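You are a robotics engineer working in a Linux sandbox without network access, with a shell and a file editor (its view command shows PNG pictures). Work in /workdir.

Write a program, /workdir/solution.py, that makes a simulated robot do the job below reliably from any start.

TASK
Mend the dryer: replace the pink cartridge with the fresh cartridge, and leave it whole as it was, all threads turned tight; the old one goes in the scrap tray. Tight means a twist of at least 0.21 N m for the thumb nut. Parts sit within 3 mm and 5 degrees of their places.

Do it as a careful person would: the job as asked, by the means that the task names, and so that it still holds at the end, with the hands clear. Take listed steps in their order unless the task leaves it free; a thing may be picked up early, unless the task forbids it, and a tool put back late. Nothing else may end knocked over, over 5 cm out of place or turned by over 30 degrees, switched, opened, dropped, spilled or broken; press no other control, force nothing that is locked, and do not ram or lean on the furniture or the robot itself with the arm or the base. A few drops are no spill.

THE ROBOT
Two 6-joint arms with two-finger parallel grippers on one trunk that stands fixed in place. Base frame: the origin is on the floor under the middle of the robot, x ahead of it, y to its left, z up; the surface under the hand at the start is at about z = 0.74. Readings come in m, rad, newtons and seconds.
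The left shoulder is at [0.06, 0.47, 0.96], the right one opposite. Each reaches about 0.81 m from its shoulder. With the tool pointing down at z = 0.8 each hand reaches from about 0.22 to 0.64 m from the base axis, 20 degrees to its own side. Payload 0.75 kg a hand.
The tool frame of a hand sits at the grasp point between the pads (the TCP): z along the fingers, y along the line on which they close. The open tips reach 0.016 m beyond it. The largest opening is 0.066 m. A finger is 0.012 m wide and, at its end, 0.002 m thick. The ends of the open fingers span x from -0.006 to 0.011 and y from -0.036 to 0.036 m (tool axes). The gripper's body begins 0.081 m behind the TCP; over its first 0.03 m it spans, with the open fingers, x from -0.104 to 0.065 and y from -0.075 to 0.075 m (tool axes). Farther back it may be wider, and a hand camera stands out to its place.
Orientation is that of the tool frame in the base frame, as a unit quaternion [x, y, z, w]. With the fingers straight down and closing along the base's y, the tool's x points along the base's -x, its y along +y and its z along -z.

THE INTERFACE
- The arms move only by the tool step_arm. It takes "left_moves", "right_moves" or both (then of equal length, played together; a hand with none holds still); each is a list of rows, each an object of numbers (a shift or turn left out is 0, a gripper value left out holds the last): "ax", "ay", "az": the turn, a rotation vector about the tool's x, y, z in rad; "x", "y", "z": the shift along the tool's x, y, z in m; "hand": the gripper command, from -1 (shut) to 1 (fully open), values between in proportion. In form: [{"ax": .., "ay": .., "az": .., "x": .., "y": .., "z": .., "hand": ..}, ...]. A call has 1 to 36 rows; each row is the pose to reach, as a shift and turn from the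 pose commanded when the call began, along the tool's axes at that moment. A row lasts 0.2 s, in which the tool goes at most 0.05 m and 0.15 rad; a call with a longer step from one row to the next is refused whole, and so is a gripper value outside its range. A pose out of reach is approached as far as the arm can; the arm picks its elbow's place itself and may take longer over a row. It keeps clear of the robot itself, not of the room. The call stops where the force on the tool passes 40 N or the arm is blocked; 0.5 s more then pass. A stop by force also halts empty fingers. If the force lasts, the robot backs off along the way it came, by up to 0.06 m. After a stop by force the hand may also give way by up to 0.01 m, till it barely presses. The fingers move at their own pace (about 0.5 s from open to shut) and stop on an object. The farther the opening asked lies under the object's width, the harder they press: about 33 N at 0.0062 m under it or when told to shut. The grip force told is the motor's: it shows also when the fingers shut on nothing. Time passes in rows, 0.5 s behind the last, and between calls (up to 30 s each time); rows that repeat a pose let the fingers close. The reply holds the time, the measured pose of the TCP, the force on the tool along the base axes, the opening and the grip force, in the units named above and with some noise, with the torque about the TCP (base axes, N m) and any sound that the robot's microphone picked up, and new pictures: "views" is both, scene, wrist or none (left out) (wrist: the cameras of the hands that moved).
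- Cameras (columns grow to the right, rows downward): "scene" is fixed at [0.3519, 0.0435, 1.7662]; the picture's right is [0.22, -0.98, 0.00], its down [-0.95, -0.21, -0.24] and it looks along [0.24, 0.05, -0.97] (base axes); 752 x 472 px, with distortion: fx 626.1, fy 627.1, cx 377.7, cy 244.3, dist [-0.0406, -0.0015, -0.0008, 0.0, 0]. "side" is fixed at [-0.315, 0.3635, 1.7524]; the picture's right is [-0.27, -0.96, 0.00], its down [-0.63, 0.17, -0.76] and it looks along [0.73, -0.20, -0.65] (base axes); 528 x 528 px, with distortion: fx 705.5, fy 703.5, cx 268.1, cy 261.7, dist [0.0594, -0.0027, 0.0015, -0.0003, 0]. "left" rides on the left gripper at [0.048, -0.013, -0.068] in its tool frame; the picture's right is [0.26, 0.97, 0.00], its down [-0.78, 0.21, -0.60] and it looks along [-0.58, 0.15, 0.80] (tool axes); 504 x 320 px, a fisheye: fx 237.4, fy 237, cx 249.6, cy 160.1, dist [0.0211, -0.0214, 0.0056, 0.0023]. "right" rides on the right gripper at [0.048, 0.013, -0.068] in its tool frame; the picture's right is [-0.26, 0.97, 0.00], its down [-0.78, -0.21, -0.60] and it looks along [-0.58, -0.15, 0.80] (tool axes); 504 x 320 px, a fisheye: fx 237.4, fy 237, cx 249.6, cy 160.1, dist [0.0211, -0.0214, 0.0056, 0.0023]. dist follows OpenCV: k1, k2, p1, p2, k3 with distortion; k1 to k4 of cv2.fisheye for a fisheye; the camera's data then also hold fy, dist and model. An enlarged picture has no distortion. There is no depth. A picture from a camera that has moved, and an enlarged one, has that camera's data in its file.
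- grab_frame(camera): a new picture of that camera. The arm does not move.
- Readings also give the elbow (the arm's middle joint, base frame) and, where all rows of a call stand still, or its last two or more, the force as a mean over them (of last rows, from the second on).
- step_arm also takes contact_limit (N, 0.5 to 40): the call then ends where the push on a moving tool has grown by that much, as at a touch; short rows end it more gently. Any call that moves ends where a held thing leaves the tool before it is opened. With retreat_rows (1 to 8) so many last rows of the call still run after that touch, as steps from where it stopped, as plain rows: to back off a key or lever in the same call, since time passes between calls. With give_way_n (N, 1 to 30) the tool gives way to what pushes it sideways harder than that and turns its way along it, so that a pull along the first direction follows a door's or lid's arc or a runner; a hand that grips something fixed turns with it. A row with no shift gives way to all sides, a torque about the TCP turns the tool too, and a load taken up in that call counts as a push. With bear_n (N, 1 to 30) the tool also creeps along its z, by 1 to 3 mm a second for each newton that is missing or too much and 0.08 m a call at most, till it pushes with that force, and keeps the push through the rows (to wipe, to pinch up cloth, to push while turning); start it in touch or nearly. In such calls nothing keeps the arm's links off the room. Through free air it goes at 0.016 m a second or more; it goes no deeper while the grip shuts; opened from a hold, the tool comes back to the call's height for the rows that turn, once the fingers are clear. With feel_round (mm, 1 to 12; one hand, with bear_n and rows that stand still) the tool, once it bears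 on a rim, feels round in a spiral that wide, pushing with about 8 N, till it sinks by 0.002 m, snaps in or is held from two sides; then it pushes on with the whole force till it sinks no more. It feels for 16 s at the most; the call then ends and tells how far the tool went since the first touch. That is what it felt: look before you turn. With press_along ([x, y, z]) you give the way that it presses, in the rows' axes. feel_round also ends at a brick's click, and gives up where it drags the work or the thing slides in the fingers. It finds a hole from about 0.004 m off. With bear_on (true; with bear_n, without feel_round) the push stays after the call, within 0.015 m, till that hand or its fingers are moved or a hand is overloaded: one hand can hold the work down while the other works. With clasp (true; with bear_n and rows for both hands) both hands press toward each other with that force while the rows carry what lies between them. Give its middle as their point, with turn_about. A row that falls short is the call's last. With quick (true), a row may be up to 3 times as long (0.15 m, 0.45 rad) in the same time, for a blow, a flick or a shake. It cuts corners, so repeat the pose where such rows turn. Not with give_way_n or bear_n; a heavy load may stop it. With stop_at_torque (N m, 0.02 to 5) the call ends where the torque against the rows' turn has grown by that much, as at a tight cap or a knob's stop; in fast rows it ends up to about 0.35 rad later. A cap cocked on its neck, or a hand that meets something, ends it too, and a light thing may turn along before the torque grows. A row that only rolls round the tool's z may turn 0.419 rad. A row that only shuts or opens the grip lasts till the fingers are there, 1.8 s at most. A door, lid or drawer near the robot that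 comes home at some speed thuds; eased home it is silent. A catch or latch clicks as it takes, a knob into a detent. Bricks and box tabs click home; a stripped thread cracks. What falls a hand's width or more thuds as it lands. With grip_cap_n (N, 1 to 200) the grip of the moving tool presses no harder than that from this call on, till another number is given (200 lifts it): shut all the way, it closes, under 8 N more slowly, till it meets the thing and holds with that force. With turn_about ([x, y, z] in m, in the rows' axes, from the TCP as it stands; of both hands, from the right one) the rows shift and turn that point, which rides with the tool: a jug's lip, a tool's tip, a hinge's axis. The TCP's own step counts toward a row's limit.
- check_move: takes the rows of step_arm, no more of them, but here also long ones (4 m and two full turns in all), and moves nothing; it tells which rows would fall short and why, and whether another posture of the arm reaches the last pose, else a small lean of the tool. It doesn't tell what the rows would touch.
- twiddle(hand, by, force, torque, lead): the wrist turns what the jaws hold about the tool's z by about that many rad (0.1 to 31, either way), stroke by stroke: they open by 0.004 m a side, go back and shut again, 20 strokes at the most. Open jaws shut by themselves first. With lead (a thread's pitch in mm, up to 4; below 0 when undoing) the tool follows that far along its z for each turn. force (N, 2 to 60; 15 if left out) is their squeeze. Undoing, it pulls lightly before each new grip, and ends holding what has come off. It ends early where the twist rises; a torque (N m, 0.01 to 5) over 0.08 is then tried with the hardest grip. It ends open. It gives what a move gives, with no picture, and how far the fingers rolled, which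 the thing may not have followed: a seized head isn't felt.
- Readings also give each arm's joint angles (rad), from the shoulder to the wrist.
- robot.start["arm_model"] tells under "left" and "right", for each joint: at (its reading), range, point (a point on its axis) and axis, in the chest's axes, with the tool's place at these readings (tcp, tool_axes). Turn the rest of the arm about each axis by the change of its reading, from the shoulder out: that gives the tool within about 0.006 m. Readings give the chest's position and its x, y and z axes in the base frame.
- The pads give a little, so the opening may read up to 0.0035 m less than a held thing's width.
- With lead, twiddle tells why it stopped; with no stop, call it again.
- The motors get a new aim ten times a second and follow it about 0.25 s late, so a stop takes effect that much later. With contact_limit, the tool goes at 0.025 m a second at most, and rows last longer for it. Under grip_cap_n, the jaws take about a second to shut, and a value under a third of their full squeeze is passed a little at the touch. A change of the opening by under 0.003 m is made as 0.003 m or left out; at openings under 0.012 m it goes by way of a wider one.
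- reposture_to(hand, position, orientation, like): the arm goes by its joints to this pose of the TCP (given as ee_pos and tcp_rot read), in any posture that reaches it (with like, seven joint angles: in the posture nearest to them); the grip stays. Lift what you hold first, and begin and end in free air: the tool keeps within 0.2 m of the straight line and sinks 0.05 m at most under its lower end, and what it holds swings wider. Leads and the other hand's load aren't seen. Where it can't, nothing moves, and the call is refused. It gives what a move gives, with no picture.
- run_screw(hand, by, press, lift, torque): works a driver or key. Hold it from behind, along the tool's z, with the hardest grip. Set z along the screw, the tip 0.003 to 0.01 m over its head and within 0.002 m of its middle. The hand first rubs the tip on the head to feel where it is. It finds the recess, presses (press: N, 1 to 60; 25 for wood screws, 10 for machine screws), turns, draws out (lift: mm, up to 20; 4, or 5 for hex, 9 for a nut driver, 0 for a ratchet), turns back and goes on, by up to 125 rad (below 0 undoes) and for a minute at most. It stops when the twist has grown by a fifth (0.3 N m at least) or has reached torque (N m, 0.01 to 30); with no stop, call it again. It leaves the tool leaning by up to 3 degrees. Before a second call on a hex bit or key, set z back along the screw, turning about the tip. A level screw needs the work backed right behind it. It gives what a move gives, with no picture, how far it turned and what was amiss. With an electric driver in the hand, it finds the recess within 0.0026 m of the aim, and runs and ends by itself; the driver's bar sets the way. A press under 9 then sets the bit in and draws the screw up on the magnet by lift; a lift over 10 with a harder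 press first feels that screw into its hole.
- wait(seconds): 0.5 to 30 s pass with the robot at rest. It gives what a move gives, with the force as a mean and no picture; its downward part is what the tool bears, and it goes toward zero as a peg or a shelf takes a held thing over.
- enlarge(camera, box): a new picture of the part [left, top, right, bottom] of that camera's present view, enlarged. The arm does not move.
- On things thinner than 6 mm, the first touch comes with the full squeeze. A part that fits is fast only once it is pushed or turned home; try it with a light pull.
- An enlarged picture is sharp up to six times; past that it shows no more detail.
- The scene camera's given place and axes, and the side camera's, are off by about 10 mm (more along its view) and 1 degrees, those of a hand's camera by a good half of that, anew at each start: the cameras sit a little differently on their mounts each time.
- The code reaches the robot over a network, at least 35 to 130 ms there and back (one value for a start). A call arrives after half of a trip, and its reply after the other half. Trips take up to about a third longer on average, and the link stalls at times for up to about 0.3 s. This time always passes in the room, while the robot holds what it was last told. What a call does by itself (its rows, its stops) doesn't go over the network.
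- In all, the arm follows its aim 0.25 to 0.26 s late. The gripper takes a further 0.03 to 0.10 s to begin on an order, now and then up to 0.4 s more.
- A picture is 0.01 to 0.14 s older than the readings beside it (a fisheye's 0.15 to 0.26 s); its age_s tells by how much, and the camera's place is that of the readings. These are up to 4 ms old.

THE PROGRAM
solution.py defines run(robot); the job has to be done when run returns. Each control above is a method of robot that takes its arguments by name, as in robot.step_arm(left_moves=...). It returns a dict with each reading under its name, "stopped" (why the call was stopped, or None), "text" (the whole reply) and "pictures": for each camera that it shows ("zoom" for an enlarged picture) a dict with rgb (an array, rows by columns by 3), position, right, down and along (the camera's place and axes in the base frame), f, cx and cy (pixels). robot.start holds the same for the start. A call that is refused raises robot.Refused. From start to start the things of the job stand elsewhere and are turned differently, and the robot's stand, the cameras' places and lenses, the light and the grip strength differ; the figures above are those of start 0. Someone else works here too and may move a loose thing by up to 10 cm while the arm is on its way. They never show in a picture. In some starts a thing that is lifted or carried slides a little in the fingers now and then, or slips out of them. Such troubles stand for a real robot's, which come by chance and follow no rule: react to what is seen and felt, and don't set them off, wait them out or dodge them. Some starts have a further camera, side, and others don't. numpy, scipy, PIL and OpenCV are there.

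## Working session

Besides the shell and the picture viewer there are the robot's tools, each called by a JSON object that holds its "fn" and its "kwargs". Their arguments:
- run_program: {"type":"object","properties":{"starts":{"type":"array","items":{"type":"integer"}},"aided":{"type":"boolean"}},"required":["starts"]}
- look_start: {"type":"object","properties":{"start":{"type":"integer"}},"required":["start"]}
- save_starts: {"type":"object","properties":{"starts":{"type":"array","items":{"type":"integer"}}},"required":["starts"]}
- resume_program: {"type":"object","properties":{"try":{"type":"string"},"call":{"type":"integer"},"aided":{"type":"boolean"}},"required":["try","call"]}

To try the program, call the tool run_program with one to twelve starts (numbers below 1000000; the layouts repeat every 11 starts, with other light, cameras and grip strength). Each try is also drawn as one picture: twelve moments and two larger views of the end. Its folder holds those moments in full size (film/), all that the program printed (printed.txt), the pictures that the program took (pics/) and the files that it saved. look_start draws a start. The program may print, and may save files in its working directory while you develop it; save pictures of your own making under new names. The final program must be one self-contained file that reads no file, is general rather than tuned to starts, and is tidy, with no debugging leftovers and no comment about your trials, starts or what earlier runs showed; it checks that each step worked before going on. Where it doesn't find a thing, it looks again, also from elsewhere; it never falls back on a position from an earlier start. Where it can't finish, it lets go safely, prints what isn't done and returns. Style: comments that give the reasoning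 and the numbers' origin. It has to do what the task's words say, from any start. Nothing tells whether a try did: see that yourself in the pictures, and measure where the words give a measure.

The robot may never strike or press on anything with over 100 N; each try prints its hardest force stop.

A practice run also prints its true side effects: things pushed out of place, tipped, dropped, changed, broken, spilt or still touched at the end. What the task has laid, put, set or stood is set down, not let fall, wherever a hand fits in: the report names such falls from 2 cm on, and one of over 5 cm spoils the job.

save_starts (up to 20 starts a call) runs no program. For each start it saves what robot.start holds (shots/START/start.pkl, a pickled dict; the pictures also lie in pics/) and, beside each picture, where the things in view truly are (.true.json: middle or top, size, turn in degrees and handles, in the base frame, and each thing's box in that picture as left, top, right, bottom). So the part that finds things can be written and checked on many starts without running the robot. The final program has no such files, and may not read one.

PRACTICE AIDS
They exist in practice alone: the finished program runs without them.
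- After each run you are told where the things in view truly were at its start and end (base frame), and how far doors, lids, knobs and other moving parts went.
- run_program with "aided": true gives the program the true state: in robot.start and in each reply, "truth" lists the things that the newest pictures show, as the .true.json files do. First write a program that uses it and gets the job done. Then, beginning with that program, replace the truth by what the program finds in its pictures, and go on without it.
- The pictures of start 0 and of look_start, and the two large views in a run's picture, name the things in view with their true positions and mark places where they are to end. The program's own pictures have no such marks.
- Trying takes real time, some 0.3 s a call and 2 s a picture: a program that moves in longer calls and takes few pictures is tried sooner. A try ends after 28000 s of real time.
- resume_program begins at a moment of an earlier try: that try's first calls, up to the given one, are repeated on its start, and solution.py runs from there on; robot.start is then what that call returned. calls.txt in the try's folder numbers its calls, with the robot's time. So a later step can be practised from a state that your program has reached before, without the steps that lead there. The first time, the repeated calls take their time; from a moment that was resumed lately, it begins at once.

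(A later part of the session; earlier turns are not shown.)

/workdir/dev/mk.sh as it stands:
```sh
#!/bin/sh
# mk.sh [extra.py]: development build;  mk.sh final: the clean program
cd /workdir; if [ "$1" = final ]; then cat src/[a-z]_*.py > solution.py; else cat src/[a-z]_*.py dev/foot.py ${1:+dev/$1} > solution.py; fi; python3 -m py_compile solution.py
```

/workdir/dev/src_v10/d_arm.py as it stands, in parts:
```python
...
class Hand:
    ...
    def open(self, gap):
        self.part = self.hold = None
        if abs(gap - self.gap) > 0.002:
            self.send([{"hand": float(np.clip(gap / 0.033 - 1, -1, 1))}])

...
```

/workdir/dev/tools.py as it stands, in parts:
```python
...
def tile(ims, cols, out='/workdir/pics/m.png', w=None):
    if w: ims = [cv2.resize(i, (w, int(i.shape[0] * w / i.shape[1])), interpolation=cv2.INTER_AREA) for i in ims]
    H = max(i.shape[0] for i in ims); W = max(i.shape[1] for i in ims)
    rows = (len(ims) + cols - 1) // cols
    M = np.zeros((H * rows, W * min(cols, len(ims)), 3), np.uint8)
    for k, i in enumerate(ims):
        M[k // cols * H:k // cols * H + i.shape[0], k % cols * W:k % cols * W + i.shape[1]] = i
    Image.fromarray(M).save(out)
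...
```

{"fn": "run_program", "kwargs": {"starts": [83,84,85,86,87,88,89,90,91,92,93,94]}}

```text
start 83: the program ran to its end; ended at 810 s after 584 calls; force stops 0; side effects: none; picture: runs/043_start83/film.png
truly, at the start (base frame, m): fresh cartridge middle [0.598, 0.15, 0.777], turned -13.0 degrees; clear jacket middle [0.486, 0.299, 0.809], turned -45.0 degrees; dryer lid middle [0.486, 0.299, 0.862], turned -45.0 degrees; thumb nut middle [0.486, 0.299, 0.884], turned -45.0 degrees; pink cartridge middle [0.486, 0.299, 0.808], turned -45.0 degrees; gel tray top [0.518, -0.041, 0.744], turned -74.0 degrees; scrap tray middle [0.518, -0.041, 0.757], turned -74.0 degrees
truly, at the end (base frame, m): fresh cartridge middle [0.486, 0.299, 0.808], turned -3.0 degrees; clear jacket middle [0.487, 0.299, 0.809], turned -46.0 degrees; dryer lid middle [0.486, 0.299, 0.862], turned -45.0 degrees; thumb nut middle [0.486, 0.299, 0.884], turned -134.0 degrees; pink cartridge middle [0.517, -0.036, 0.781], turned -40.0 degrees; gel tray top [0.518, -0.041, 0.744], turned -74.0 degrees; safety goggles middle [0.38, 0.801, 0.777], turned -30.0 degrees; leaflet middle [0.599, 0.446, 0.873], turned -35.0 degrees

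start 84: the program ran to its end; ended at 760 s after 537 calls; force stops 0; side effects: none; picture: runs/043_start84/film.png
truly, at the start (base frame, m): fresh cartridge middle [0.597, 0.191, 0.777], turned -87.0 degrees; clear jacket middle [0.556, 0.299, 0.809], turned -45.0 degrees; dryer lid middle [0.556, 0.299, 0.862], turned -45.0 degrees; thumb nut middle [0.556, 0.299, 0.884], turned -45.0 degrees; pink cartridge middle [0.556, 0.299, 0.808], turned -45.0 degrees; gel tray top [0.467, -0.019, 0.744], turned -71.0 degrees; scrap tray middle [0.467, -0.019, 0.757], turned -71.0 degrees
truly, at the end (base frame, m): fresh cartridge middle [0.557, 0.298, 0.808], turned -63.0 degrees; clear jacket middle [0.557, 0.299, 0.809], turned -47.0 degrees; dryer lid middle [0.556, 0.3, 0.862], turned -44.0 degrees; thumb nut middle [0.556, 0.299, 0.884], turned -137.0 degrees; pink cartridge middle [0.455, -0.002, 0.781], turned -75.0 degrees; gel tray top [0.467, -0.019, 0.744], turned -71.0 degrees; safety goggles middle [0.45, 0.801, 0.777], turned -30.0 degrees

start 85: the program ran to its end; ended at 746 s after 519 calls; force stops 0; side effects: none; picture: runs/043_start85/film.png
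truly, at the start (base frame, m): fresh cartridge middle [0.6, 0.137, 0.777], turned 135.0 degrees; clear jacket middle [0.521, 0.264, 0.809], turned -45.0 degrees; dryer lid middle [0.521, 0.264, 0.862], turned -45.0 degrees; thumb nut middle [0.521, 0.264, 0.884], turned -45.0 degrees; pink cartridge middle [0.521, 0.264, 0.808], turned -45.0 degrees; gel tray top [0.404, 0.055, 0.744], turned -47.0 degrees; scrap tray middle [0.404, 0.055, 0.757], turned -47.0 degrees
truly, at the end (base frame, m): fresh cartridge middle [0.521, 0.264, 0.808], turned 155.0 degrees; clear jacket middle [0.521, 0.264, 0.809], turned -46.0 degrees; dryer lid middle [0.522, 0.264, 0.862], turned -45.0 degrees; thumb nut middle [0.521, 0.264, 0.884], turned -131.0 degrees; pink cartridge middle [0.403, 0.05, 0.781], turned -117.0 degrees; gel tray top [0.405, 0.054, 0.744], turned -47.0 degrees; safety goggles middle [0.415, 0.766, 0.777], turned -30.0 degrees
Trying again: the fresh cartridge is not where it was

start 86: the program ran to its end; ended at 719 s after 519 calls; force stops 0; side effects: none; picture: runs/043_start86/film.png
truly, at the start (base frame, m): fresh cartridge middle [0.525, 0.191, 0.777], turned 134.0 degrees; clear jacket middle [0.486, 0.299, 0.809], turned -45.0 degrees; dryer lid middle [0.486, 0.299, 0.862], turned -45.0 degrees; thumb nut middle [0.486, 0.299, 0.884], turned -45.0 degrees; pink cartridge middle [0.486, 0.299, 0.808], turned -45.0 degrees; gel tray top [0.437, -0.027, 0.744], turned -74.0 degrees; leaflet middle [0.673, 0.457, 0.873], turned -41.0 degrees
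truly, at the end (base frame, m): fresh cartridge middle [0.486, 0.299, 0.808], turned 145.0 degrees; clear jacket middle [0.486, 0.299, 0.809], turned -44.0 degrees; dryer lid middle [0.486, 0.299, 0.862], turned -44.0 degrees; thumb nut middle [0.486, 0.299, 0.884], turned -140.0 degrees; pink cartridge middle [0.42, -0.009, 0.781], turned -76.0 degrees; gel tray top [0.437, -0.027, 0.744], turned -74.0 degrees; safety goggles middle [0.38, 0.801, 0.777], turned -30.0 degrees

start 87: the program ran to its end; ended at 782 s after 577 calls; force stops 0; side effects: none; picture: runs/043_start87/film.png
truly, at the start (base frame, m): fresh cartridge middle [0.641, 0.179, 0.777], turned 68.0 degrees; clear jacket middle [0.521, 0.264, 0.809], turned -45.0 degrees; dryer lid middle [0.521, 0.264, 0.862], turned -45.0 degrees; thumb nut middle [0.521, 0.264, 0.884], turned -45.0 degrees; pink cartridge middle [0.521, 0.264, 0.808], turned -45.0 degrees; gel tray top [0.381, 0.04, 0.744], turned -20.0 degrees; scrap tray middle [0.381, 0.04, 0.757], turned -20.0 degrees; leaflet middle [0.653, 0.459, 0.873], turned -56.0 degrees; safety goggles middle [0.415, 0.766, 0.777], turned -30.0 degrees
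truly, at the end (base frame, m): fresh cartridge middle [0.521, 0.264, 0.808], turned 71.0 degrees; clear jacket middle [0.522, 0.264, 0.809], turned -45.0 degrees; dryer lid middle [0.522, 0.263, 0.862], turned -48.0 degrees; thumb nut middle [0.521, 0.264, 0.884], turned -140.0 degrees; pink cartridge middle [0.388, 0.036, 0.781], turned -90.0 degrees; gel tray top [0.381, 0.04, 0.744], turned -20.0 degrees; safety goggles middle [0.415, 0.766, 0.777], turned -30.0 degrees; leaflet middle [0.653, 0.459, 0.873], turned -56.0 degrees

start 88: the program ran to its end; ended at 1013 s after 664 calls; force stops 0; side effects: none; picture: runs/043_start88/film.png
truly, at the start (base frame, m): fresh cartridge middle [0.66, 0.149, 0.777], turned 43.0 degrees; clear jacket middle [0.556, 0.228, 0.809], turned -45.0 degrees; dryer lid middle [0.556, 0.228, 0.862], turned -45.0 degrees; thumb nut middle [0.556, 0.228, 0.884], turned -45.0 degrees; pink cartridge middle [0.556, 0.228, 0.808], turned -45.0 degrees; gel tray top [0.602, -0.074, 0.744], turned -33.0 degrees; scrap tray middle [0.602, -0.074, 0.757], turned -33.0 degrees
truly, at the end (base frame, m): fresh cartridge middle [0.556, 0.228, 0.808], turned 46.0 degrees; clear jacket middle [0.557, 0.228, 0.809], turned -50.0 degrees; dryer lid middle [0.557, 0.229, 0.862], turned -63.0 degrees; thumb nut middle [0.556, 0.228, 0.884], turned -149.0 degrees; pink cartridge middle [0.6, -0.065, 0.781], turned -82.0 degrees; gel tray top [0.602, -0.074, 0.744], turned -33.0 degrees; safety goggles middle [0.45, 0.73, 0.777], turned -30.0 degrees
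Trying again: the pink cartridge is not where it was
Trying again: the lid is not where it was

start 89: the program ran to its end; ended at 801 s after 577 calls; force stops 0; side effects: none; picture: runs/043_start89/film.png
truly, at the start (base frame, m): fresh cartridge middle [0.631, 0.107, 0.777], turned 78.0 degrees; clear jacket middle [0.556, 0.228, 0.809], turned -45.0 degrees; dryer lid middle [0.556, 0.228, 0.862], turned -45.0 degrees; thumb nut middle [0.556, 0.228, 0.884], turned -45.0 degrees; pink cartridge middle [0.556, 0.228, 0.808], turned -45.0 degrees; gel tray top [0.458, 0.056, 0.744], turned -7.0 degrees; scrap tray middle [0.458, 0.056, 0.757], turned -7.0 degrees
truly, at the end (base frame, m): fresh cartridge middle [0.556, 0.228, 0.808], turned 125.0 degrees; clear jacket middle [0.556, 0.228, 0.809], turned -48.0 degrees; dryer lid middle [0.557, 0.229, 0.862], turned -49.0 degrees; thumb nut middle [0.556, 0.228, 0.884], turned -151.0 degrees; pink cartridge middle [0.464, 0.058, 0.781], turned -80.0 degrees; gel tray top [0.458, 0.056, 0.744], turned -7.0 degrees; safety goggles middle [0.45, 0.73, 0.777], turned -30.0 degrees

start 90: the program ran to its end; ended at 909 s after 614 calls; force stops 0; side effects: none; picture: runs/043_start90/film.png
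truly, at the start (base frame, m): fresh cartridge middle [0.654, 0.139, 0.777], turned -158.0 degrees; clear jacket middle [0.556, 0.228, 0.809], turned -45.0 degrees; dryer lid middle [0.556, 0.228, 0.862], turned -45.0 degrees; thumb nut middle [0.556, 0.228, 0.884], turned -45.0 degrees; pink cartridge middle [0.556, 0.228, 0.808], turned -45.0 degrees; gel tray top [0.596, -0.128, 0.744], turned -65.0 degrees; scrap tray middle [0.596, -0.128, 0.757], turned -65.0 degrees
truly, at the end (base frame, m): fresh cartridge middle [0.556, 0.228, 0.808], turned -43.0 degrees; clear jacket middle [0.557, 0.228, 0.809], turned -45.0 degrees; dryer lid middle [0.557, 0.228, 0.862], turned -49.0 degrees; thumb nut middle [0.556, 0.228, 0.884], turned -131.0 degrees; pink cartridge middle [0.598, -0.129, 0.781], turned -101.0 degrees; gel tray top [0.596, -0.128, 0.744], turned -65.0 degrees; safety goggles middle [0.45, 0.73, 0.777], turned -30.0 degrees
Trying again: the jacket is not where it was

start 91: the program ran to its end; ended at 1093 s after 694 calls; force stops 0; side effects: none; picture: runs/043_start91/film.png
truly, at the start (base frame, m): fresh cartridge middle [0.384, 0.252, 0.777], turned -173.0 degrees; clear jacket middle [0.45, 0.334, 0.809], turned -45.0 degrees; dryer lid middle [0.45, 0.334, 0.862], turned -45.0 degrees; thumb nut middle [0.45, 0.334, 0.884], turned -45.0 degrees; pink cartridge middle [0.45, 0.334, 0.808], turned -45.0 degrees; gel tray top [0.346, 0.027, 0.744], turned -31.0 degrees
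truly, at the end (base frame, m): fresh cartridge middle [0.451, 0.334, 0.808], turned -97.0 degrees; clear jacket middle [0.451, 0.334, 0.809], turned 86.0 degrees; dryer lid middle [0.451, 0.334, 0.862], turned -40.0 degrees; thumb nut middle [0.45, 0.334, 0.884], turned -59.0 degrees; pink cartridge middle [0.346, 0.025, 0.781], turned -113.0 degrees; gel tray top [0.346, 0.026, 0.744], turned -31.0 degrees; safety goggles middle [0.344, 0.836, 0.777], turned -30.0 degrees; leaflet middle [0.587, 0.52, 0.873], turned -31.0 degrees
Trying again: the lid slipped out
Trying again: the jacket slipped out
Trying again: the nut is not where it was
Trying again: the nut is not where it was

start 92: the program ran to its end; ended at 828 s after 567 calls; force stops 0; side effects: none; picture: runs/043_start92/film.png
truly, at the start (base frame, m): fresh cartridge middle [0.48, 0.187, 0.777], turned -4.0 degrees; clear jacket middle [0.486, 0.299, 0.809], turned -45.0 degrees; dryer lid middle [0.486, 0.299, 0.862], turned -45.0 degrees; thumb nut middle [0.486, 0.299, 0.884], turned -45.0 degrees; pink cartridge middle [0.486, 0.299, 0.808], turned -45.0 degrees; gel tray top [0.504, -0.008, 0.744], turned -64.0 degrees; scrap tray middle [0.504, -0.008, 0.757], turned -64.0 degrees
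truly, at the end (base frame, m): fresh cartridge middle [0.486, 0.299, 0.808], turned 38.0 degrees; clear jacket middle [0.486, 0.299, 0.809], turned -49.0 degrees; dryer lid middle [0.486, 0.299, 0.862], turned 0.0 degrees; thumb nut middle [0.486, 0.299, 0.884], turned -133.0 degrees; pink cartridge middle [0.51, -0.007, 0.781], turned -93.0 degrees; gel tray top [0.504, -0.008, 0.744], turned -64.0 degrees; safety goggles middle [0.38, 0.801, 0.777], turned -30.0 degrees
Trying again: the lid is not where it was

start 93: the program ran to its end; ended at 952 s after 622 calls; force stops 0; side effects: none; picture: runs/043_start93/film.png
truly, at the start (base frame, m): fresh cartridge middle [0.69, 0.166, 0.777], turned -118.0 degrees; clear jacket middle [0.556, 0.228, 0.809], turned -45.0 degrees; dryer lid middle [0.556, 0.228, 0.862], turned -45.0 degrees; thumb nut middle [0.556, 0.228, 0.884], turned -45.0 degrees; pink cartridge middle [0.556, 0.228, 0.808], turned -45.0 degrees; gel tray top [0.496, -0.007, 0.744], turned 160.0 degrees; scrap tray middle [0.496, -0.007, 0.757], turned 160.0 degrees
truly, at the end (base frame, m): fresh cartridge middle [0.556, 0.229, 0.808], turned 137.0 degrees; clear jacket middle [0.557, 0.228, 0.809], turned -45.0 degrees; dryer lid middle [0.557, 0.229, 0.862], turned -48.0 degrees; thumb nut middle [0.556, 0.228, 0.884], turned -133.0 degrees; pink cartridge middle [0.5, -0.004, 0.781], turned -50.0 degrees; gel tray top [0.496, -0.007, 0.744], turned 160.0 degrees; safety goggles middle [0.45, 0.73, 0.777], turned -30.0 degrees
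Trying again: the pink cartridge is not where it was

start 94: the program ran to its end; ended at 794 s after 572 calls; force stops 0; side effects: none; picture: runs/043_start94/film.png
truly, at the start (base frame, m): fresh cartridge middle [0.598, 0.15, 0.777], turned -13.0 degrees; clear jacket middle [0.486, 0.299, 0.809], turned -45.0 degrees; dryer lid middle [0.486, 0.299, 0.862], turned -45.0 degrees; thumb nut middle [0.486, 0.299, 0.884], turned -45.0 degrees; pink cartridge middle [0.486, 0.299, 0.808], turned -45.0 degrees; gel tray top [0.518, -0.041, 0.744], turned -74.0 degrees; scrap tray middle [0.518, -0.041, 0.757], turned -74.0 degrees; leaflet middle [0.599, 0.446, 0.873], turned -35.0 degrees
truly, at the end (base frame, m): fresh cartridge middle [0.485, 0.299, 0.808], turned -4.0 degrees; clear jacket middle [0.487, 0.299, 0.809], turned -66.0 degrees; dryer lid middle [0.486, 0.299, 0.862], turned -45.0 degrees; thumb nut middle [0.486, 0.299, 0.884], turned -134.0 degrees; pink cartridge middle [0.508, -0.036, 0.781], turned 78.0 degrees; gel tray top [0.518, -0.041, 0.744], turned -74.0 degrees; safety goggles middle [0.38, 0.801, 0.777], turned -30.0 degrees; leaflet middle [0.599, 0.446, 0.873], turned -35.0 degrees
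Trying again: the jacket is not where it was
```

```bash
cd /workdir/runs; ls 043_start91 043_start91/film | head -40; ls 043_start91/pics | wc -l; head -5 043_start91/calls.txt | cut -c1-250; tail -22 043_start91/calls.txt | cut -c1-250; cat 043_start91/printed.txt
```

```text
043_start91:
calls.txt
film
film.png
pics
printed.txt
solution.py

043_start91/film:
00_0s.png
01_37s.png
02_73s.png
03_107s.png
04_157s.png
05_245s.png
06_361s.png
07_501s.png
08_692s.png
09_823s.png
10_976s.png
11_1093s.png
250
1 3.7 s step_arm
2 6.0 s step_arm
3 6.1 s enlarge
4 8.5 s wait
5 8.6 s enlarge
673 1065.7 s step_arm
674 1066.8 s step_arm
675 1067.8 s step_arm
676 1068.8 s step_arm
677 1069.8 s step_arm
678 1070.8 s step_arm
679 1073.0 s step_arm
680 1074.0 s step_arm
681 1075.0 s step_arm
682 1076.3 s step_arm
683 1077.4 s wait
684 1077.5 s enlarge
685 1079.3 s step_arm
686 1080.3 s step_arm
687 1081.2 s step_arm
688 1082.0 s step_arm
689 1083.0 s step_arm
690 1084.6 s step_arm
691 1089.5 s step_arm
692 1092.2 s step_arm
693 1092.3 s enlarge
694 1092.7 s enlarge
Trying again: the lid slipped out
Trying again: the jacket slipped out
Trying again: the nut is not where it was
Trying again: the nut is not where it was
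```

View /workdir/runs/043_start91/film.png

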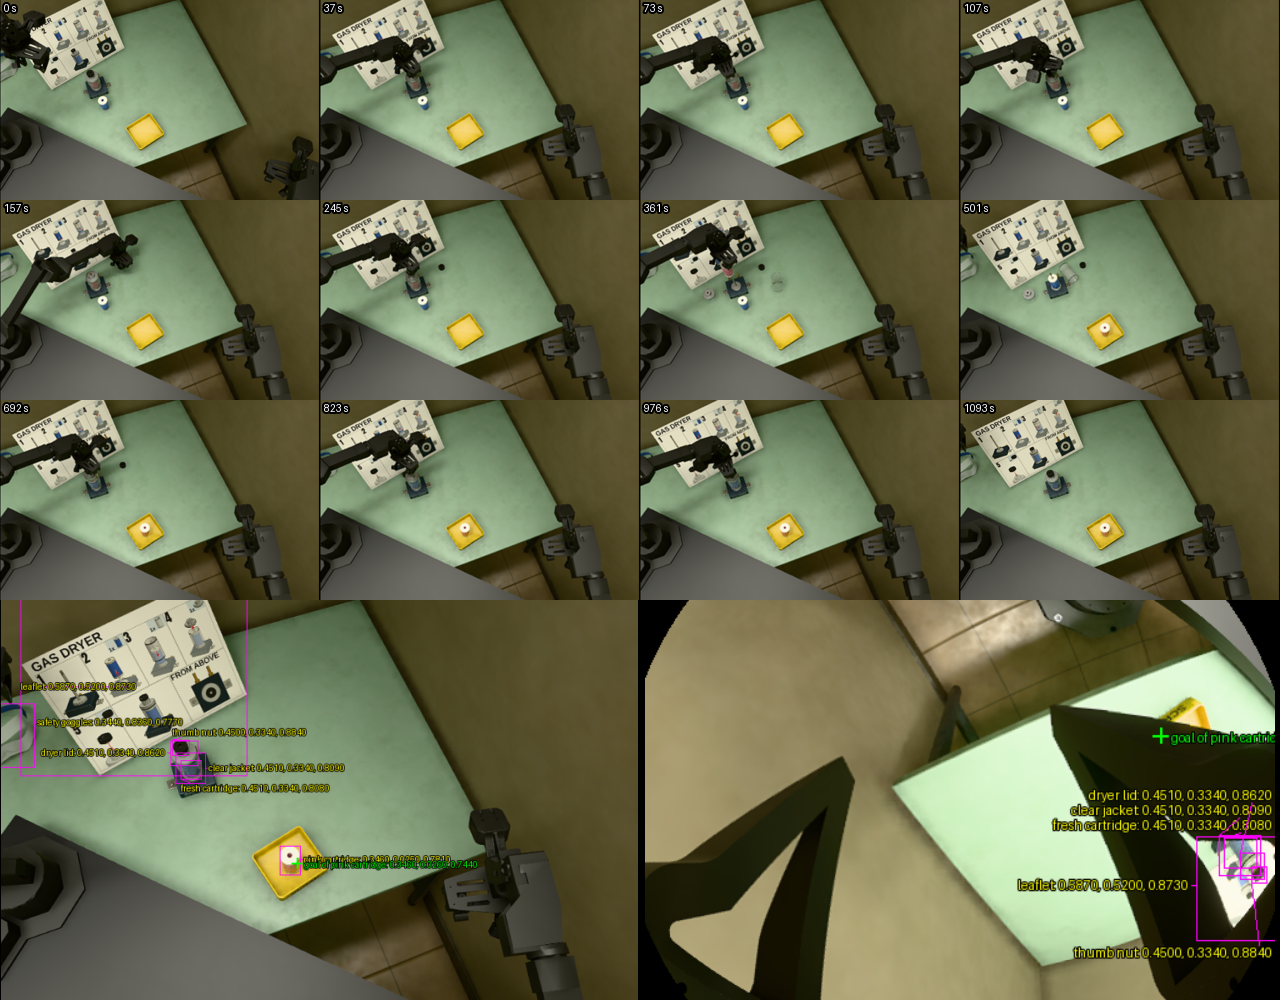

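```bash
cd /workdir/dev; cp ../solution.py final_v10.py; ./mk.sh; cat m.py | head -20; ls ../runs/043_start91/pics | tail -120 | grep png | tr '\n' ' '
```

```text
from tools import *
import sys
ims=[cv2.imread('/workdir/runs/%s/dbg/%03d.jpg'%(sys.argv[1],int(n)))[...,::-1] for n in sys.argv[2:]]
tile(ims,min(3,len(ims)) if len(ims)!=4 else 2)
424_zoom.png 429_zoom.png 460_zoom.png 466_zoom.png 471_zoom.png 475_zoom.png 481_zoom.png 484_zoom.png 488_zoom.png 491_zoom.png 512_zoom.png 518_zoom.png 522_zoom.png 531_zoom.png 543_zoom.png 546_zoom.png 555_zoom.png 558_zoom.png 568_zoom.png 578_zoom.png 581_zoom.png 582_zoom.png 583_zoom.png 584_zoom.png 585_zoom.png 586_zoom.png 587_zoom.png 591_zoom.png 594_zoom.png 595_zoom.png 596_zoom.png 597_zoom.png 598_zoom.png 599_zoom.png 600_zoom.png 603_zoom.png 606_zoom.png 607_zoom.png 608_zoom.png 609_zoom.png 610_zoom.png 611_zoom.png 612_zoom.png 617_zoom.png 625_zoom.png 634_zoom.png 638_zoom.png 646_zoom.png 655_zoom.png 663_zoom.png 667_zoom.png 681_zoom.png 692_zoom.png 700_zoom.png 708_zoom.png 716_zoom.png 726_zoom.png 739_zoom.png 749_zoom.png 750_zoom.png 
```

{"fn": "run_program", "kwargs": {"starts": [91]}}

```text
start 91: the program ran to its end; ended at 792 s after 550 calls; force stops 0; side effects: none; picture: runs/044_start91/film.png
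truly, at the start (base frame, m): fresh cartridge middle [0.384, 0.252, 0.777], turned -173.0 degrees; clear jacket middle [0.45, 0.334, 0.809], turned -45.0 degrees; dryer lid middle [0.45, 0.334, 0.862], turned -45.0 degrees; thumb nut middle [0.45, 0.334, 0.884], turned -45.0 degrees; pink cartridge middle [0.45, 0.334, 0.808], turned -45.0 degrees; gel tray top [0.346, 0.027, 0.744], turned -31.0 degrees
truly, at the end (base frame, m): fresh cartridge middle [0.451, 0.334, 0.808], turned -93.0 degrees; clear jacket middle [0.451, 0.334, 0.809], turned 7.0 degrees; dryer lid middle [0.451, 0.334, 0.862], turned -41.0 degrees; thumb nut middle [0.45, 0.334, 0.884], turned -127.0 degrees; pink cartridge middle [0.349, 0.025, 0.781], turned -113.0 degrees; gel tray top [0.346, 0.026, 0.744], turned -31.0 degrees; safety goggles middle [0.344, 0.836, 0.777], turned -30.0 degrees; leaflet middle [0.581, 0.511, 0.873], turned -30.0 degrees
Trying again: the lid is not where it was
Trying again: the lid slipped out
cpu 100
```

```bash
cd /workdir/dev; grep -n 'def tile' -A12 tools.py; python3 - <<'E'
from tools import *
ns=[522,531,543,546,555,558,568,578,591,603,617,625]
ims=[]
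for n in ns:
    im=cv2.imread('/workdir/runs/043_start91/pics/%03d_zoom.png'%n)[...,::-1]
    im=np.ascontiguousarray((255*(im/255)**.7).astype(np.uint8)); im=cv2.resize(im,(400,280)); cv2.putText(im,str(n),(4,16),0,.6,(255,0,0),2); ims.append(im)
tile(ims,4)
E
```

```text
14:def tile(ims, cols, out='/workdir/pics/m.png', w=None):
15-    if w: ims = [cv2.resize(i, (w, int(i.shape[0] * w / i.shape[1])), interpolation=cv2.INTER_AREA) for i in ims]
16-    H = max(i.shape[0] for i in ims); W = max(i.shape[1] for i in ims)
17-    rows = (len(ims) + cols - 1) // cols
18-    M = np.zeros((H * rows, W * min(cols, len(ims)), 3), np.uint8)
19-    for k, i in enumerate(ims):
20-        M[k // cols * H:k // cols * H + i.shape[0], k % cols * W:k % cols * W + i.shape[1]] = i
21-    Image.fromarray(M).save(out)
22-def zooms(run):
23-    log = loadlog(run); fs = sorted(glob.glob(run + '/pics/*_zoom.png'), key=lambda f: int(os.path.basename(f).split('_')[0]))
24-    es = [e for e in log if e['name'] == 'enlarge']
25-    return list(zip(es, fs[len(fs) - len(es):]))
26-def plot(x, y, c=None, size=(310, 280), ylim=None, xlim=None, title='', line=False):
```

View /workdir/pics/m.png

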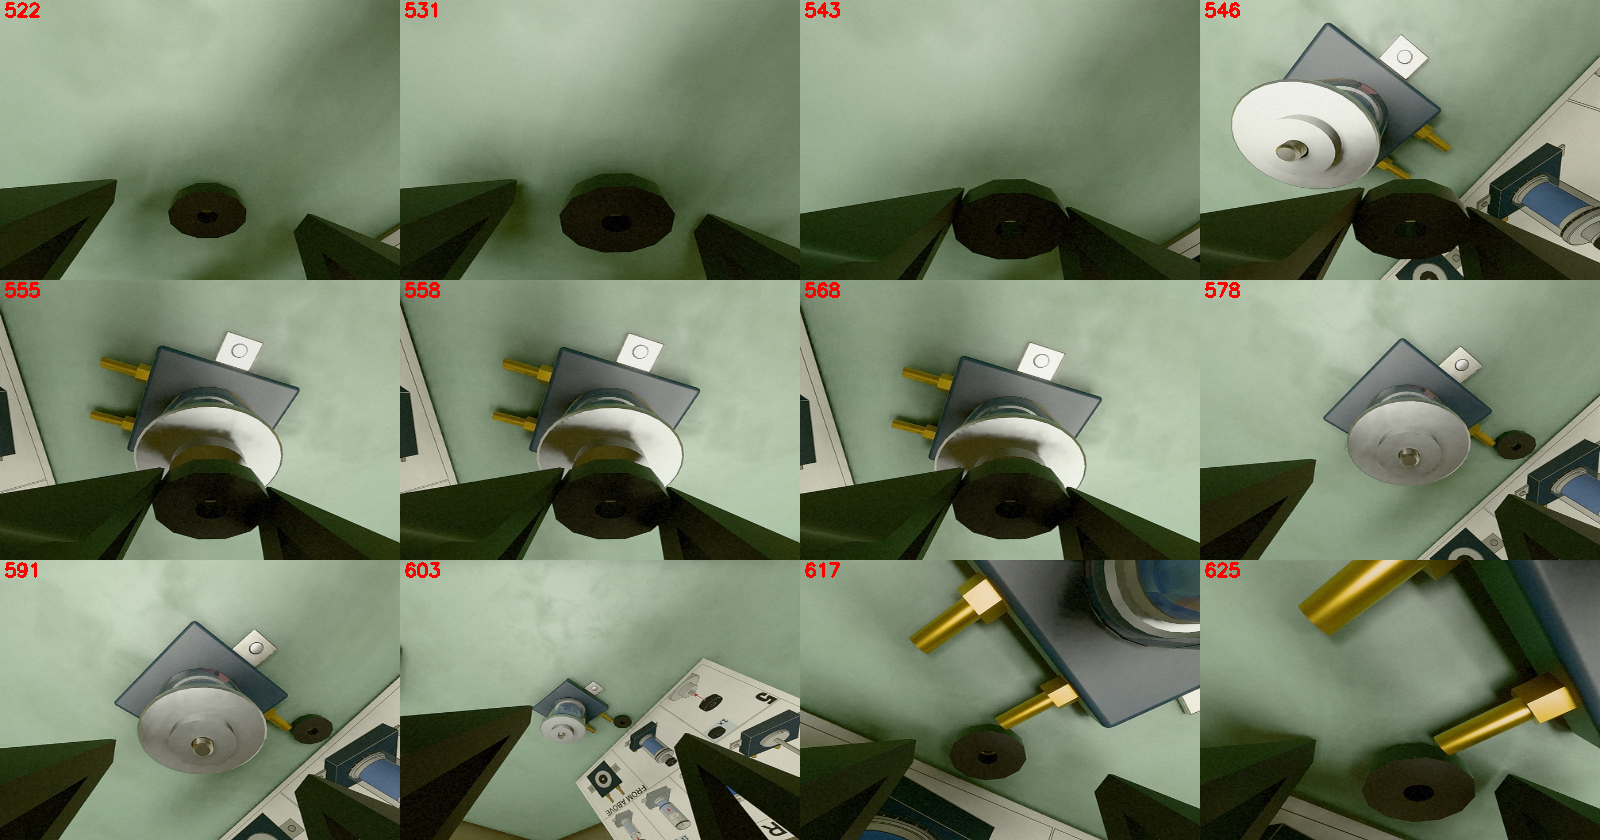

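```bash
cd /workdir/runs/043_start91; python3 - <<'E'
import glob,os
L=[l.split() for l in open('calls.txt')]
en=[l for l in L if l[3]=='enlarge']; fs=sorted(int(os.path.basename(f).split('_')[0]) for f in glob.glob('pics/*_zoom.png'))
print(len(en),len(fs))
m={int(e[0]):f for e,f in zip(en,fs[len(fs)-len(en):])}
a=[k for k,v in m.items() if v==546][0]; b=[k for k,v in m.items() if v==578][0]
for l in L[a-2:b+1]: print(*l, m.get(int(l[0]),''))
E
ls pics | sed -n '/^568/,+3p'; cat pics/568_zoom.json | head -c 900; cd /workdir/dev; cat t63.py | head -30
```

```text
121 121
496 746.5 s wait 
497 746.7 s enlarge 546
498 750.0 s step_arm 
499 752.0 s step_arm 
500 753.2 s step_arm 
501 754.3 s step_arm 
502 755.3 s step_arm 
503 756.3 s step_arm 
504 757.4 s step_arm 
505 758.5 s wait 
506 758.6 s enlarge 555
507 760.7 s step_arm 
508 761.8 s wait 
509 761.9 s enlarge 558
510 763.9 s step_arm 
511 764.9 s step_arm 
512 765.9 s step_arm 
513 766.9 s step_arm 
514 768.0 s step_arm 
515 769.0 s step_arm 
516 770.0 s step_arm 
517 771.2 s wait 
518 771.3 s enlarge 568
519 773.2 s step_arm 
520 774.2 s step_arm 
521 779.2 s step_arm 
522 780.2 s step_arm 
523 781.3 s step_arm 
524 782.9 s step_arm 
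525 788.0 s step_arm 
526 790.4 s step_arm 
527 791.5 s wait 
528 791.6 s enlarge 578
529 794.8 s step_arm 
568_zoom.json
568_zoom.png
578_zoom.json
578_zoom.png
{"position": [0.4909, 0.312, 0.9765], "right": [-0.4794, -0.8775, -0.0032], "down": [-0.7336, 0.3988, 0.5502], "along": [-0.4817, 0.2662, -0.835], "f": 382.4, "cx": 253.5, "cy": 421.9, "age_s": 0.225}import re,glob,sys,numpy as np
np.set_printoptions(precision=1,suppress=True,linewidth=200)
def nums(s): return np.array([float(x) for x in re.findall(r'-?\d+\.?\d*',s)])
for r in sorted(sum([glob.glob('/workdir/runs/%s_*'%a) for a in sys.argv[1:]],[])):
    t=open(r+'/out.txt').read(); out=[]
    for blk in re.split(r'\] mount L',t)[1:]:
        blk=re.split(r'\] (?:bring|get_clear|pick|tighten)|secure ->',blk)[0]
        name=re.search(r'fit (\w+)',blk)
        if not name: continue
        E=[nums(m) for m in re.findall(r'sight_dryer -> True err \[(.*?)\]',blk)]; F=[nums(m) for m in re.findall(r'fit base \S+ \[(.*?)\]',blk)]
        if len(E)<2: continue
        d=E[-1]-E[0]
        out.append('%s n%d b%.1f/%.1f d%.1f/%.1f'%(name.group(1)[0],blk.count('line_up'),np.linalg.norm(F[1][:2]),F[1][3],np.linalg.norm(d[:2]),np.linalg.norm(d[3:5])))
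    print(r[-11:],' | '.join(out))
```

```bash
cd /workdir; cat > solution.py <<'E'
def run(robot):
    s = robot.start
    print({k: s[k] for k in ('clock', 'left_ee_pos', 'left_ft_force', 'left_ft_torque', 'left_finger_gap', 'left_joint angles') if k in s})
    r = robot.grab_frame(camera='left')
    print({k: r[k] for k in ('left_ee_pos', 'left_ft_force') if k in r})
    r = robot.wait(seconds=0.5)
    print({k: r[k] for k in ('left_ee_pos', 'left_ft_force') if k in r})
    r = robot.grab_frame(camera='left')
    t = r.get('truth', [])
    for q in (t if isinstance(t, list) else t.get('things', [])):
        if 'nut' in q.get('name', '') or 'lid' in q.get('name', ''): print({k: v for k, v in q.items() if k != 'box'})
E
```

```text
(no output)
```

{"fn": "resume_program", "kwargs": {"try": "043_start91", "call": 517, "aided": true}}

```text
start 91: the program ran to its end; ended at 773 s after 3 calls; force stops 0; side effects: dryer nut is still touched; picture: runs/045_start91/film.png
truly, at the start (base frame, m): fresh cartridge middle [0.384, 0.252, 0.777], turned -173.0 degrees; clear jacket middle [0.45, 0.334, 0.809], turned -45.0 degrees; dryer lid middle [0.45, 0.334, 0.862], turned -45.0 degrees; thumb nut middle [0.45, 0.334, 0.884], turned -45.0 degrees; pink cartridge middle [0.45, 0.334, 0.808], turned -45.0 degrees; gel tray top [0.346, 0.027, 0.744], turned -31.0 degrees
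truly, at the end (base frame, m): fresh cartridge middle [0.451, 0.334, 0.808], turned -97.0 degrees; clear jacket middle [0.451, 0.334, 0.809], turned 86.0 degrees; dryer lid middle [0.451, 0.334, 0.862], turned -40.0 degrees; thumb nut middle [0.453, 0.334, 0.894], turned -128.0 degrees; pink cartridge middle [0.346, 0.025, 0.781], turned -113.0 degrees; gel tray top [0.346, 0.026, 0.744], turned -31.0 degrees; leaflet middle [0.581, 0.511, 0.873], turned -30.0 degrees; scrap tray middle [0.346, 0.026, 0.757], turned -31.0 degrees
{'clock': 771.2, 'left_ee_pos': [0.452, 0.3336, 0.9064], 'left_ft_force': [3.0, 1.2, 12.1], 'left_ft_torque': [0.08, 0.21, -0.05], 'left_finger_gap': 0.0307, 'left_joint angles': [0.332, 0.255, 0.0, 1.763, 0.007, 1.068, 2.71]}
{}
{'left_ee_pos': [0.452, 0.3336, 0.9064], 'left_ft_force': [3.4, 0.3, 12.9]}
{'name': 'dryer lid', 'centre': [0.451, 0.334, 0.862], 'size': [0.058, 0.058, 0.028], 'yaw': -40.0, 'tilt': 0, 'foot_top_z': [0.848, 0.876]}
{'name': 'thumb nut', 'centre': [0.453, 0.334, 0.894], 'size': [0.032, 0.032, 0.016], 'yaw': -128.0, 'tilt': 3, 'foot_top_z': [0.885, 0.903]}
```

{"fn": "resume_program", "kwargs": {"try": "043_start91", "call": 519, "aided": true}}

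```text
start 91: the program ran to its end; ended at 775 s after 3 calls; force stops 0; side effects: dryer nut is still touched; picture: runs/046_start91/film.png
truly, at the start (base frame, m): fresh cartridge middle [0.384, 0.252, 0.777], turned -173.0 degrees; clear jacket middle [0.45, 0.334, 0.809], turned -45.0 degrees; dryer lid middle [0.45, 0.334, 0.862], turned -45.0 degrees; thumb nut middle [0.45, 0.334, 0.884], turned -45.0 degrees; pink cartridge middle [0.45, 0.334, 0.808], turned -45.0 degrees; gel tray top [0.346, 0.027, 0.744], turned -31.0 degrees
truly, at the end (base frame, m): fresh cartridge middle [0.451, 0.334, 0.808], turned -97.0 degrees; clear jacket middle [0.451, 0.334, 0.809], turned 86.0 degrees; dryer lid middle [0.451, 0.334, 0.862], turned -40.0 degrees; thumb nut middle [0.451, 0.335, 0.896], turned -128.0 degrees; pink cartridge middle [0.346, 0.025, 0.781], turned -113.0 degrees; gel tray top [0.346, 0.026, 0.744], turned -31.0 degrees; leaflet middle [0.581, 0.511, 0.873], turned -30.0 degrees; scrap tray middle [0.346, 0.026, 0.757], turned -31.0 degrees
{'clock': 773.2, 'left_ee_pos': [0.449, 0.3345, 0.9076], 'left_ft_force': [0.7, 1.5, -5.3], 'left_ft_torque': [0.0, -0.13, -0.14], 'left_finger_gap': 0.0307, 'left_joint angles': [0.332, 0.253, 0.0, 1.759, 0.007, 1.089, 2.71]}
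{}
{'left_ee_pos': [0.4492, 0.3343, 0.908], 'left_ft_force': [1.5, 0.2, -3.6]}
{'name': 'dryer lid', 'centre': [0.451, 0.334, 0.862], 'size': [0.058, 0.058, 0.028], 'yaw': -40.0, 'tilt': 0, 'foot_top_z': [0.848, 0.876]}
{'name': 'thumb nut', 'centre': [0.451, 0.335, 0.896], 'size': [0.032, 0.032, 0.016], 'yaw': -128.0, 'tilt': 2, 'foot_top_z': [0.887, 0.905]}
```

{"fn": "resume_program", "kwargs": {"try": "043_start91", "call": 521, "aided": true}}

```text
start 91: the program ran to its end; ended at 781 s after 3 calls; force stops 0; side effects: dryer nut is still touched; picture: runs/047_start91/film.png
truly, at the start (base frame, m): fresh cartridge middle [0.384, 0.252, 0.777], turned -173.0 degrees; clear jacket middle [0.45, 0.334, 0.809], turned -45.0 degrees; dryer lid middle [0.45, 0.334, 0.862], turned -45.0 degrees; thumb nut middle [0.45, 0.334, 0.884], turned -45.0 degrees; pink cartridge middle [0.45, 0.334, 0.808], turned -45.0 degrees; gel tray top [0.346, 0.027, 0.744], turned -31.0 degrees
truly, at the end (base frame, m): fresh cartridge middle [0.451, 0.334, 0.808], turned -97.0 degrees; clear jacket middle [0.451, 0.334, 0.809], turned 86.0 degrees; dryer lid middle [0.451, 0.334, 0.862], turned -40.0 degrees; thumb nut middle [0.449, 0.336, 0.894], turned -78.0 degrees; pink cartridge middle [0.346, 0.025, 0.781], turned -113.0 degrees; gel tray top [0.346, 0.026, 0.744], turned -31.0 degrees; leaflet middle [0.581, 0.511, 0.873], turned -30.0 degrees; scrap tray middle [0.346, 0.026, 0.757], turned -31.0 degrees
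{'clock': 779.2, 'left_ee_pos': [0.4474, 0.3349, 0.9058], 'left_ft_force': [2.2, 0.0, 0.6], 'left_ft_torque': [0.09, 0.04, 0.04], 'left_finger_gap': 0.0307, 'left_joint angles': [0.332, 0.253, 0.0, 1.766, 0.009, 1.086, -2.69]}
{}
{'left_ee_pos': [0.4474, 0.3348, 0.9057], 'left_ft_force': [1.6, -0.6, 2.1]}
{'name': 'dryer lid', 'centre': [0.451, 0.334, 0.862], 'size': [0.058, 0.058, 0.028], 'yaw': -40.0, 'tilt': 0, 'foot_top_z': [0.848, 0.876]}
{'name': 'thumb nut', 'centre': [0.449, 0.336, 0.894], 'size': [0.032, 0.032, 0.016], 'yaw': -78.0, 'tilt': 2, 'foot_top_z': [0.885, 0.902]}
```

```bash
cd /workdir/dev; ./mk.sh final
```

```text
(no output)
```

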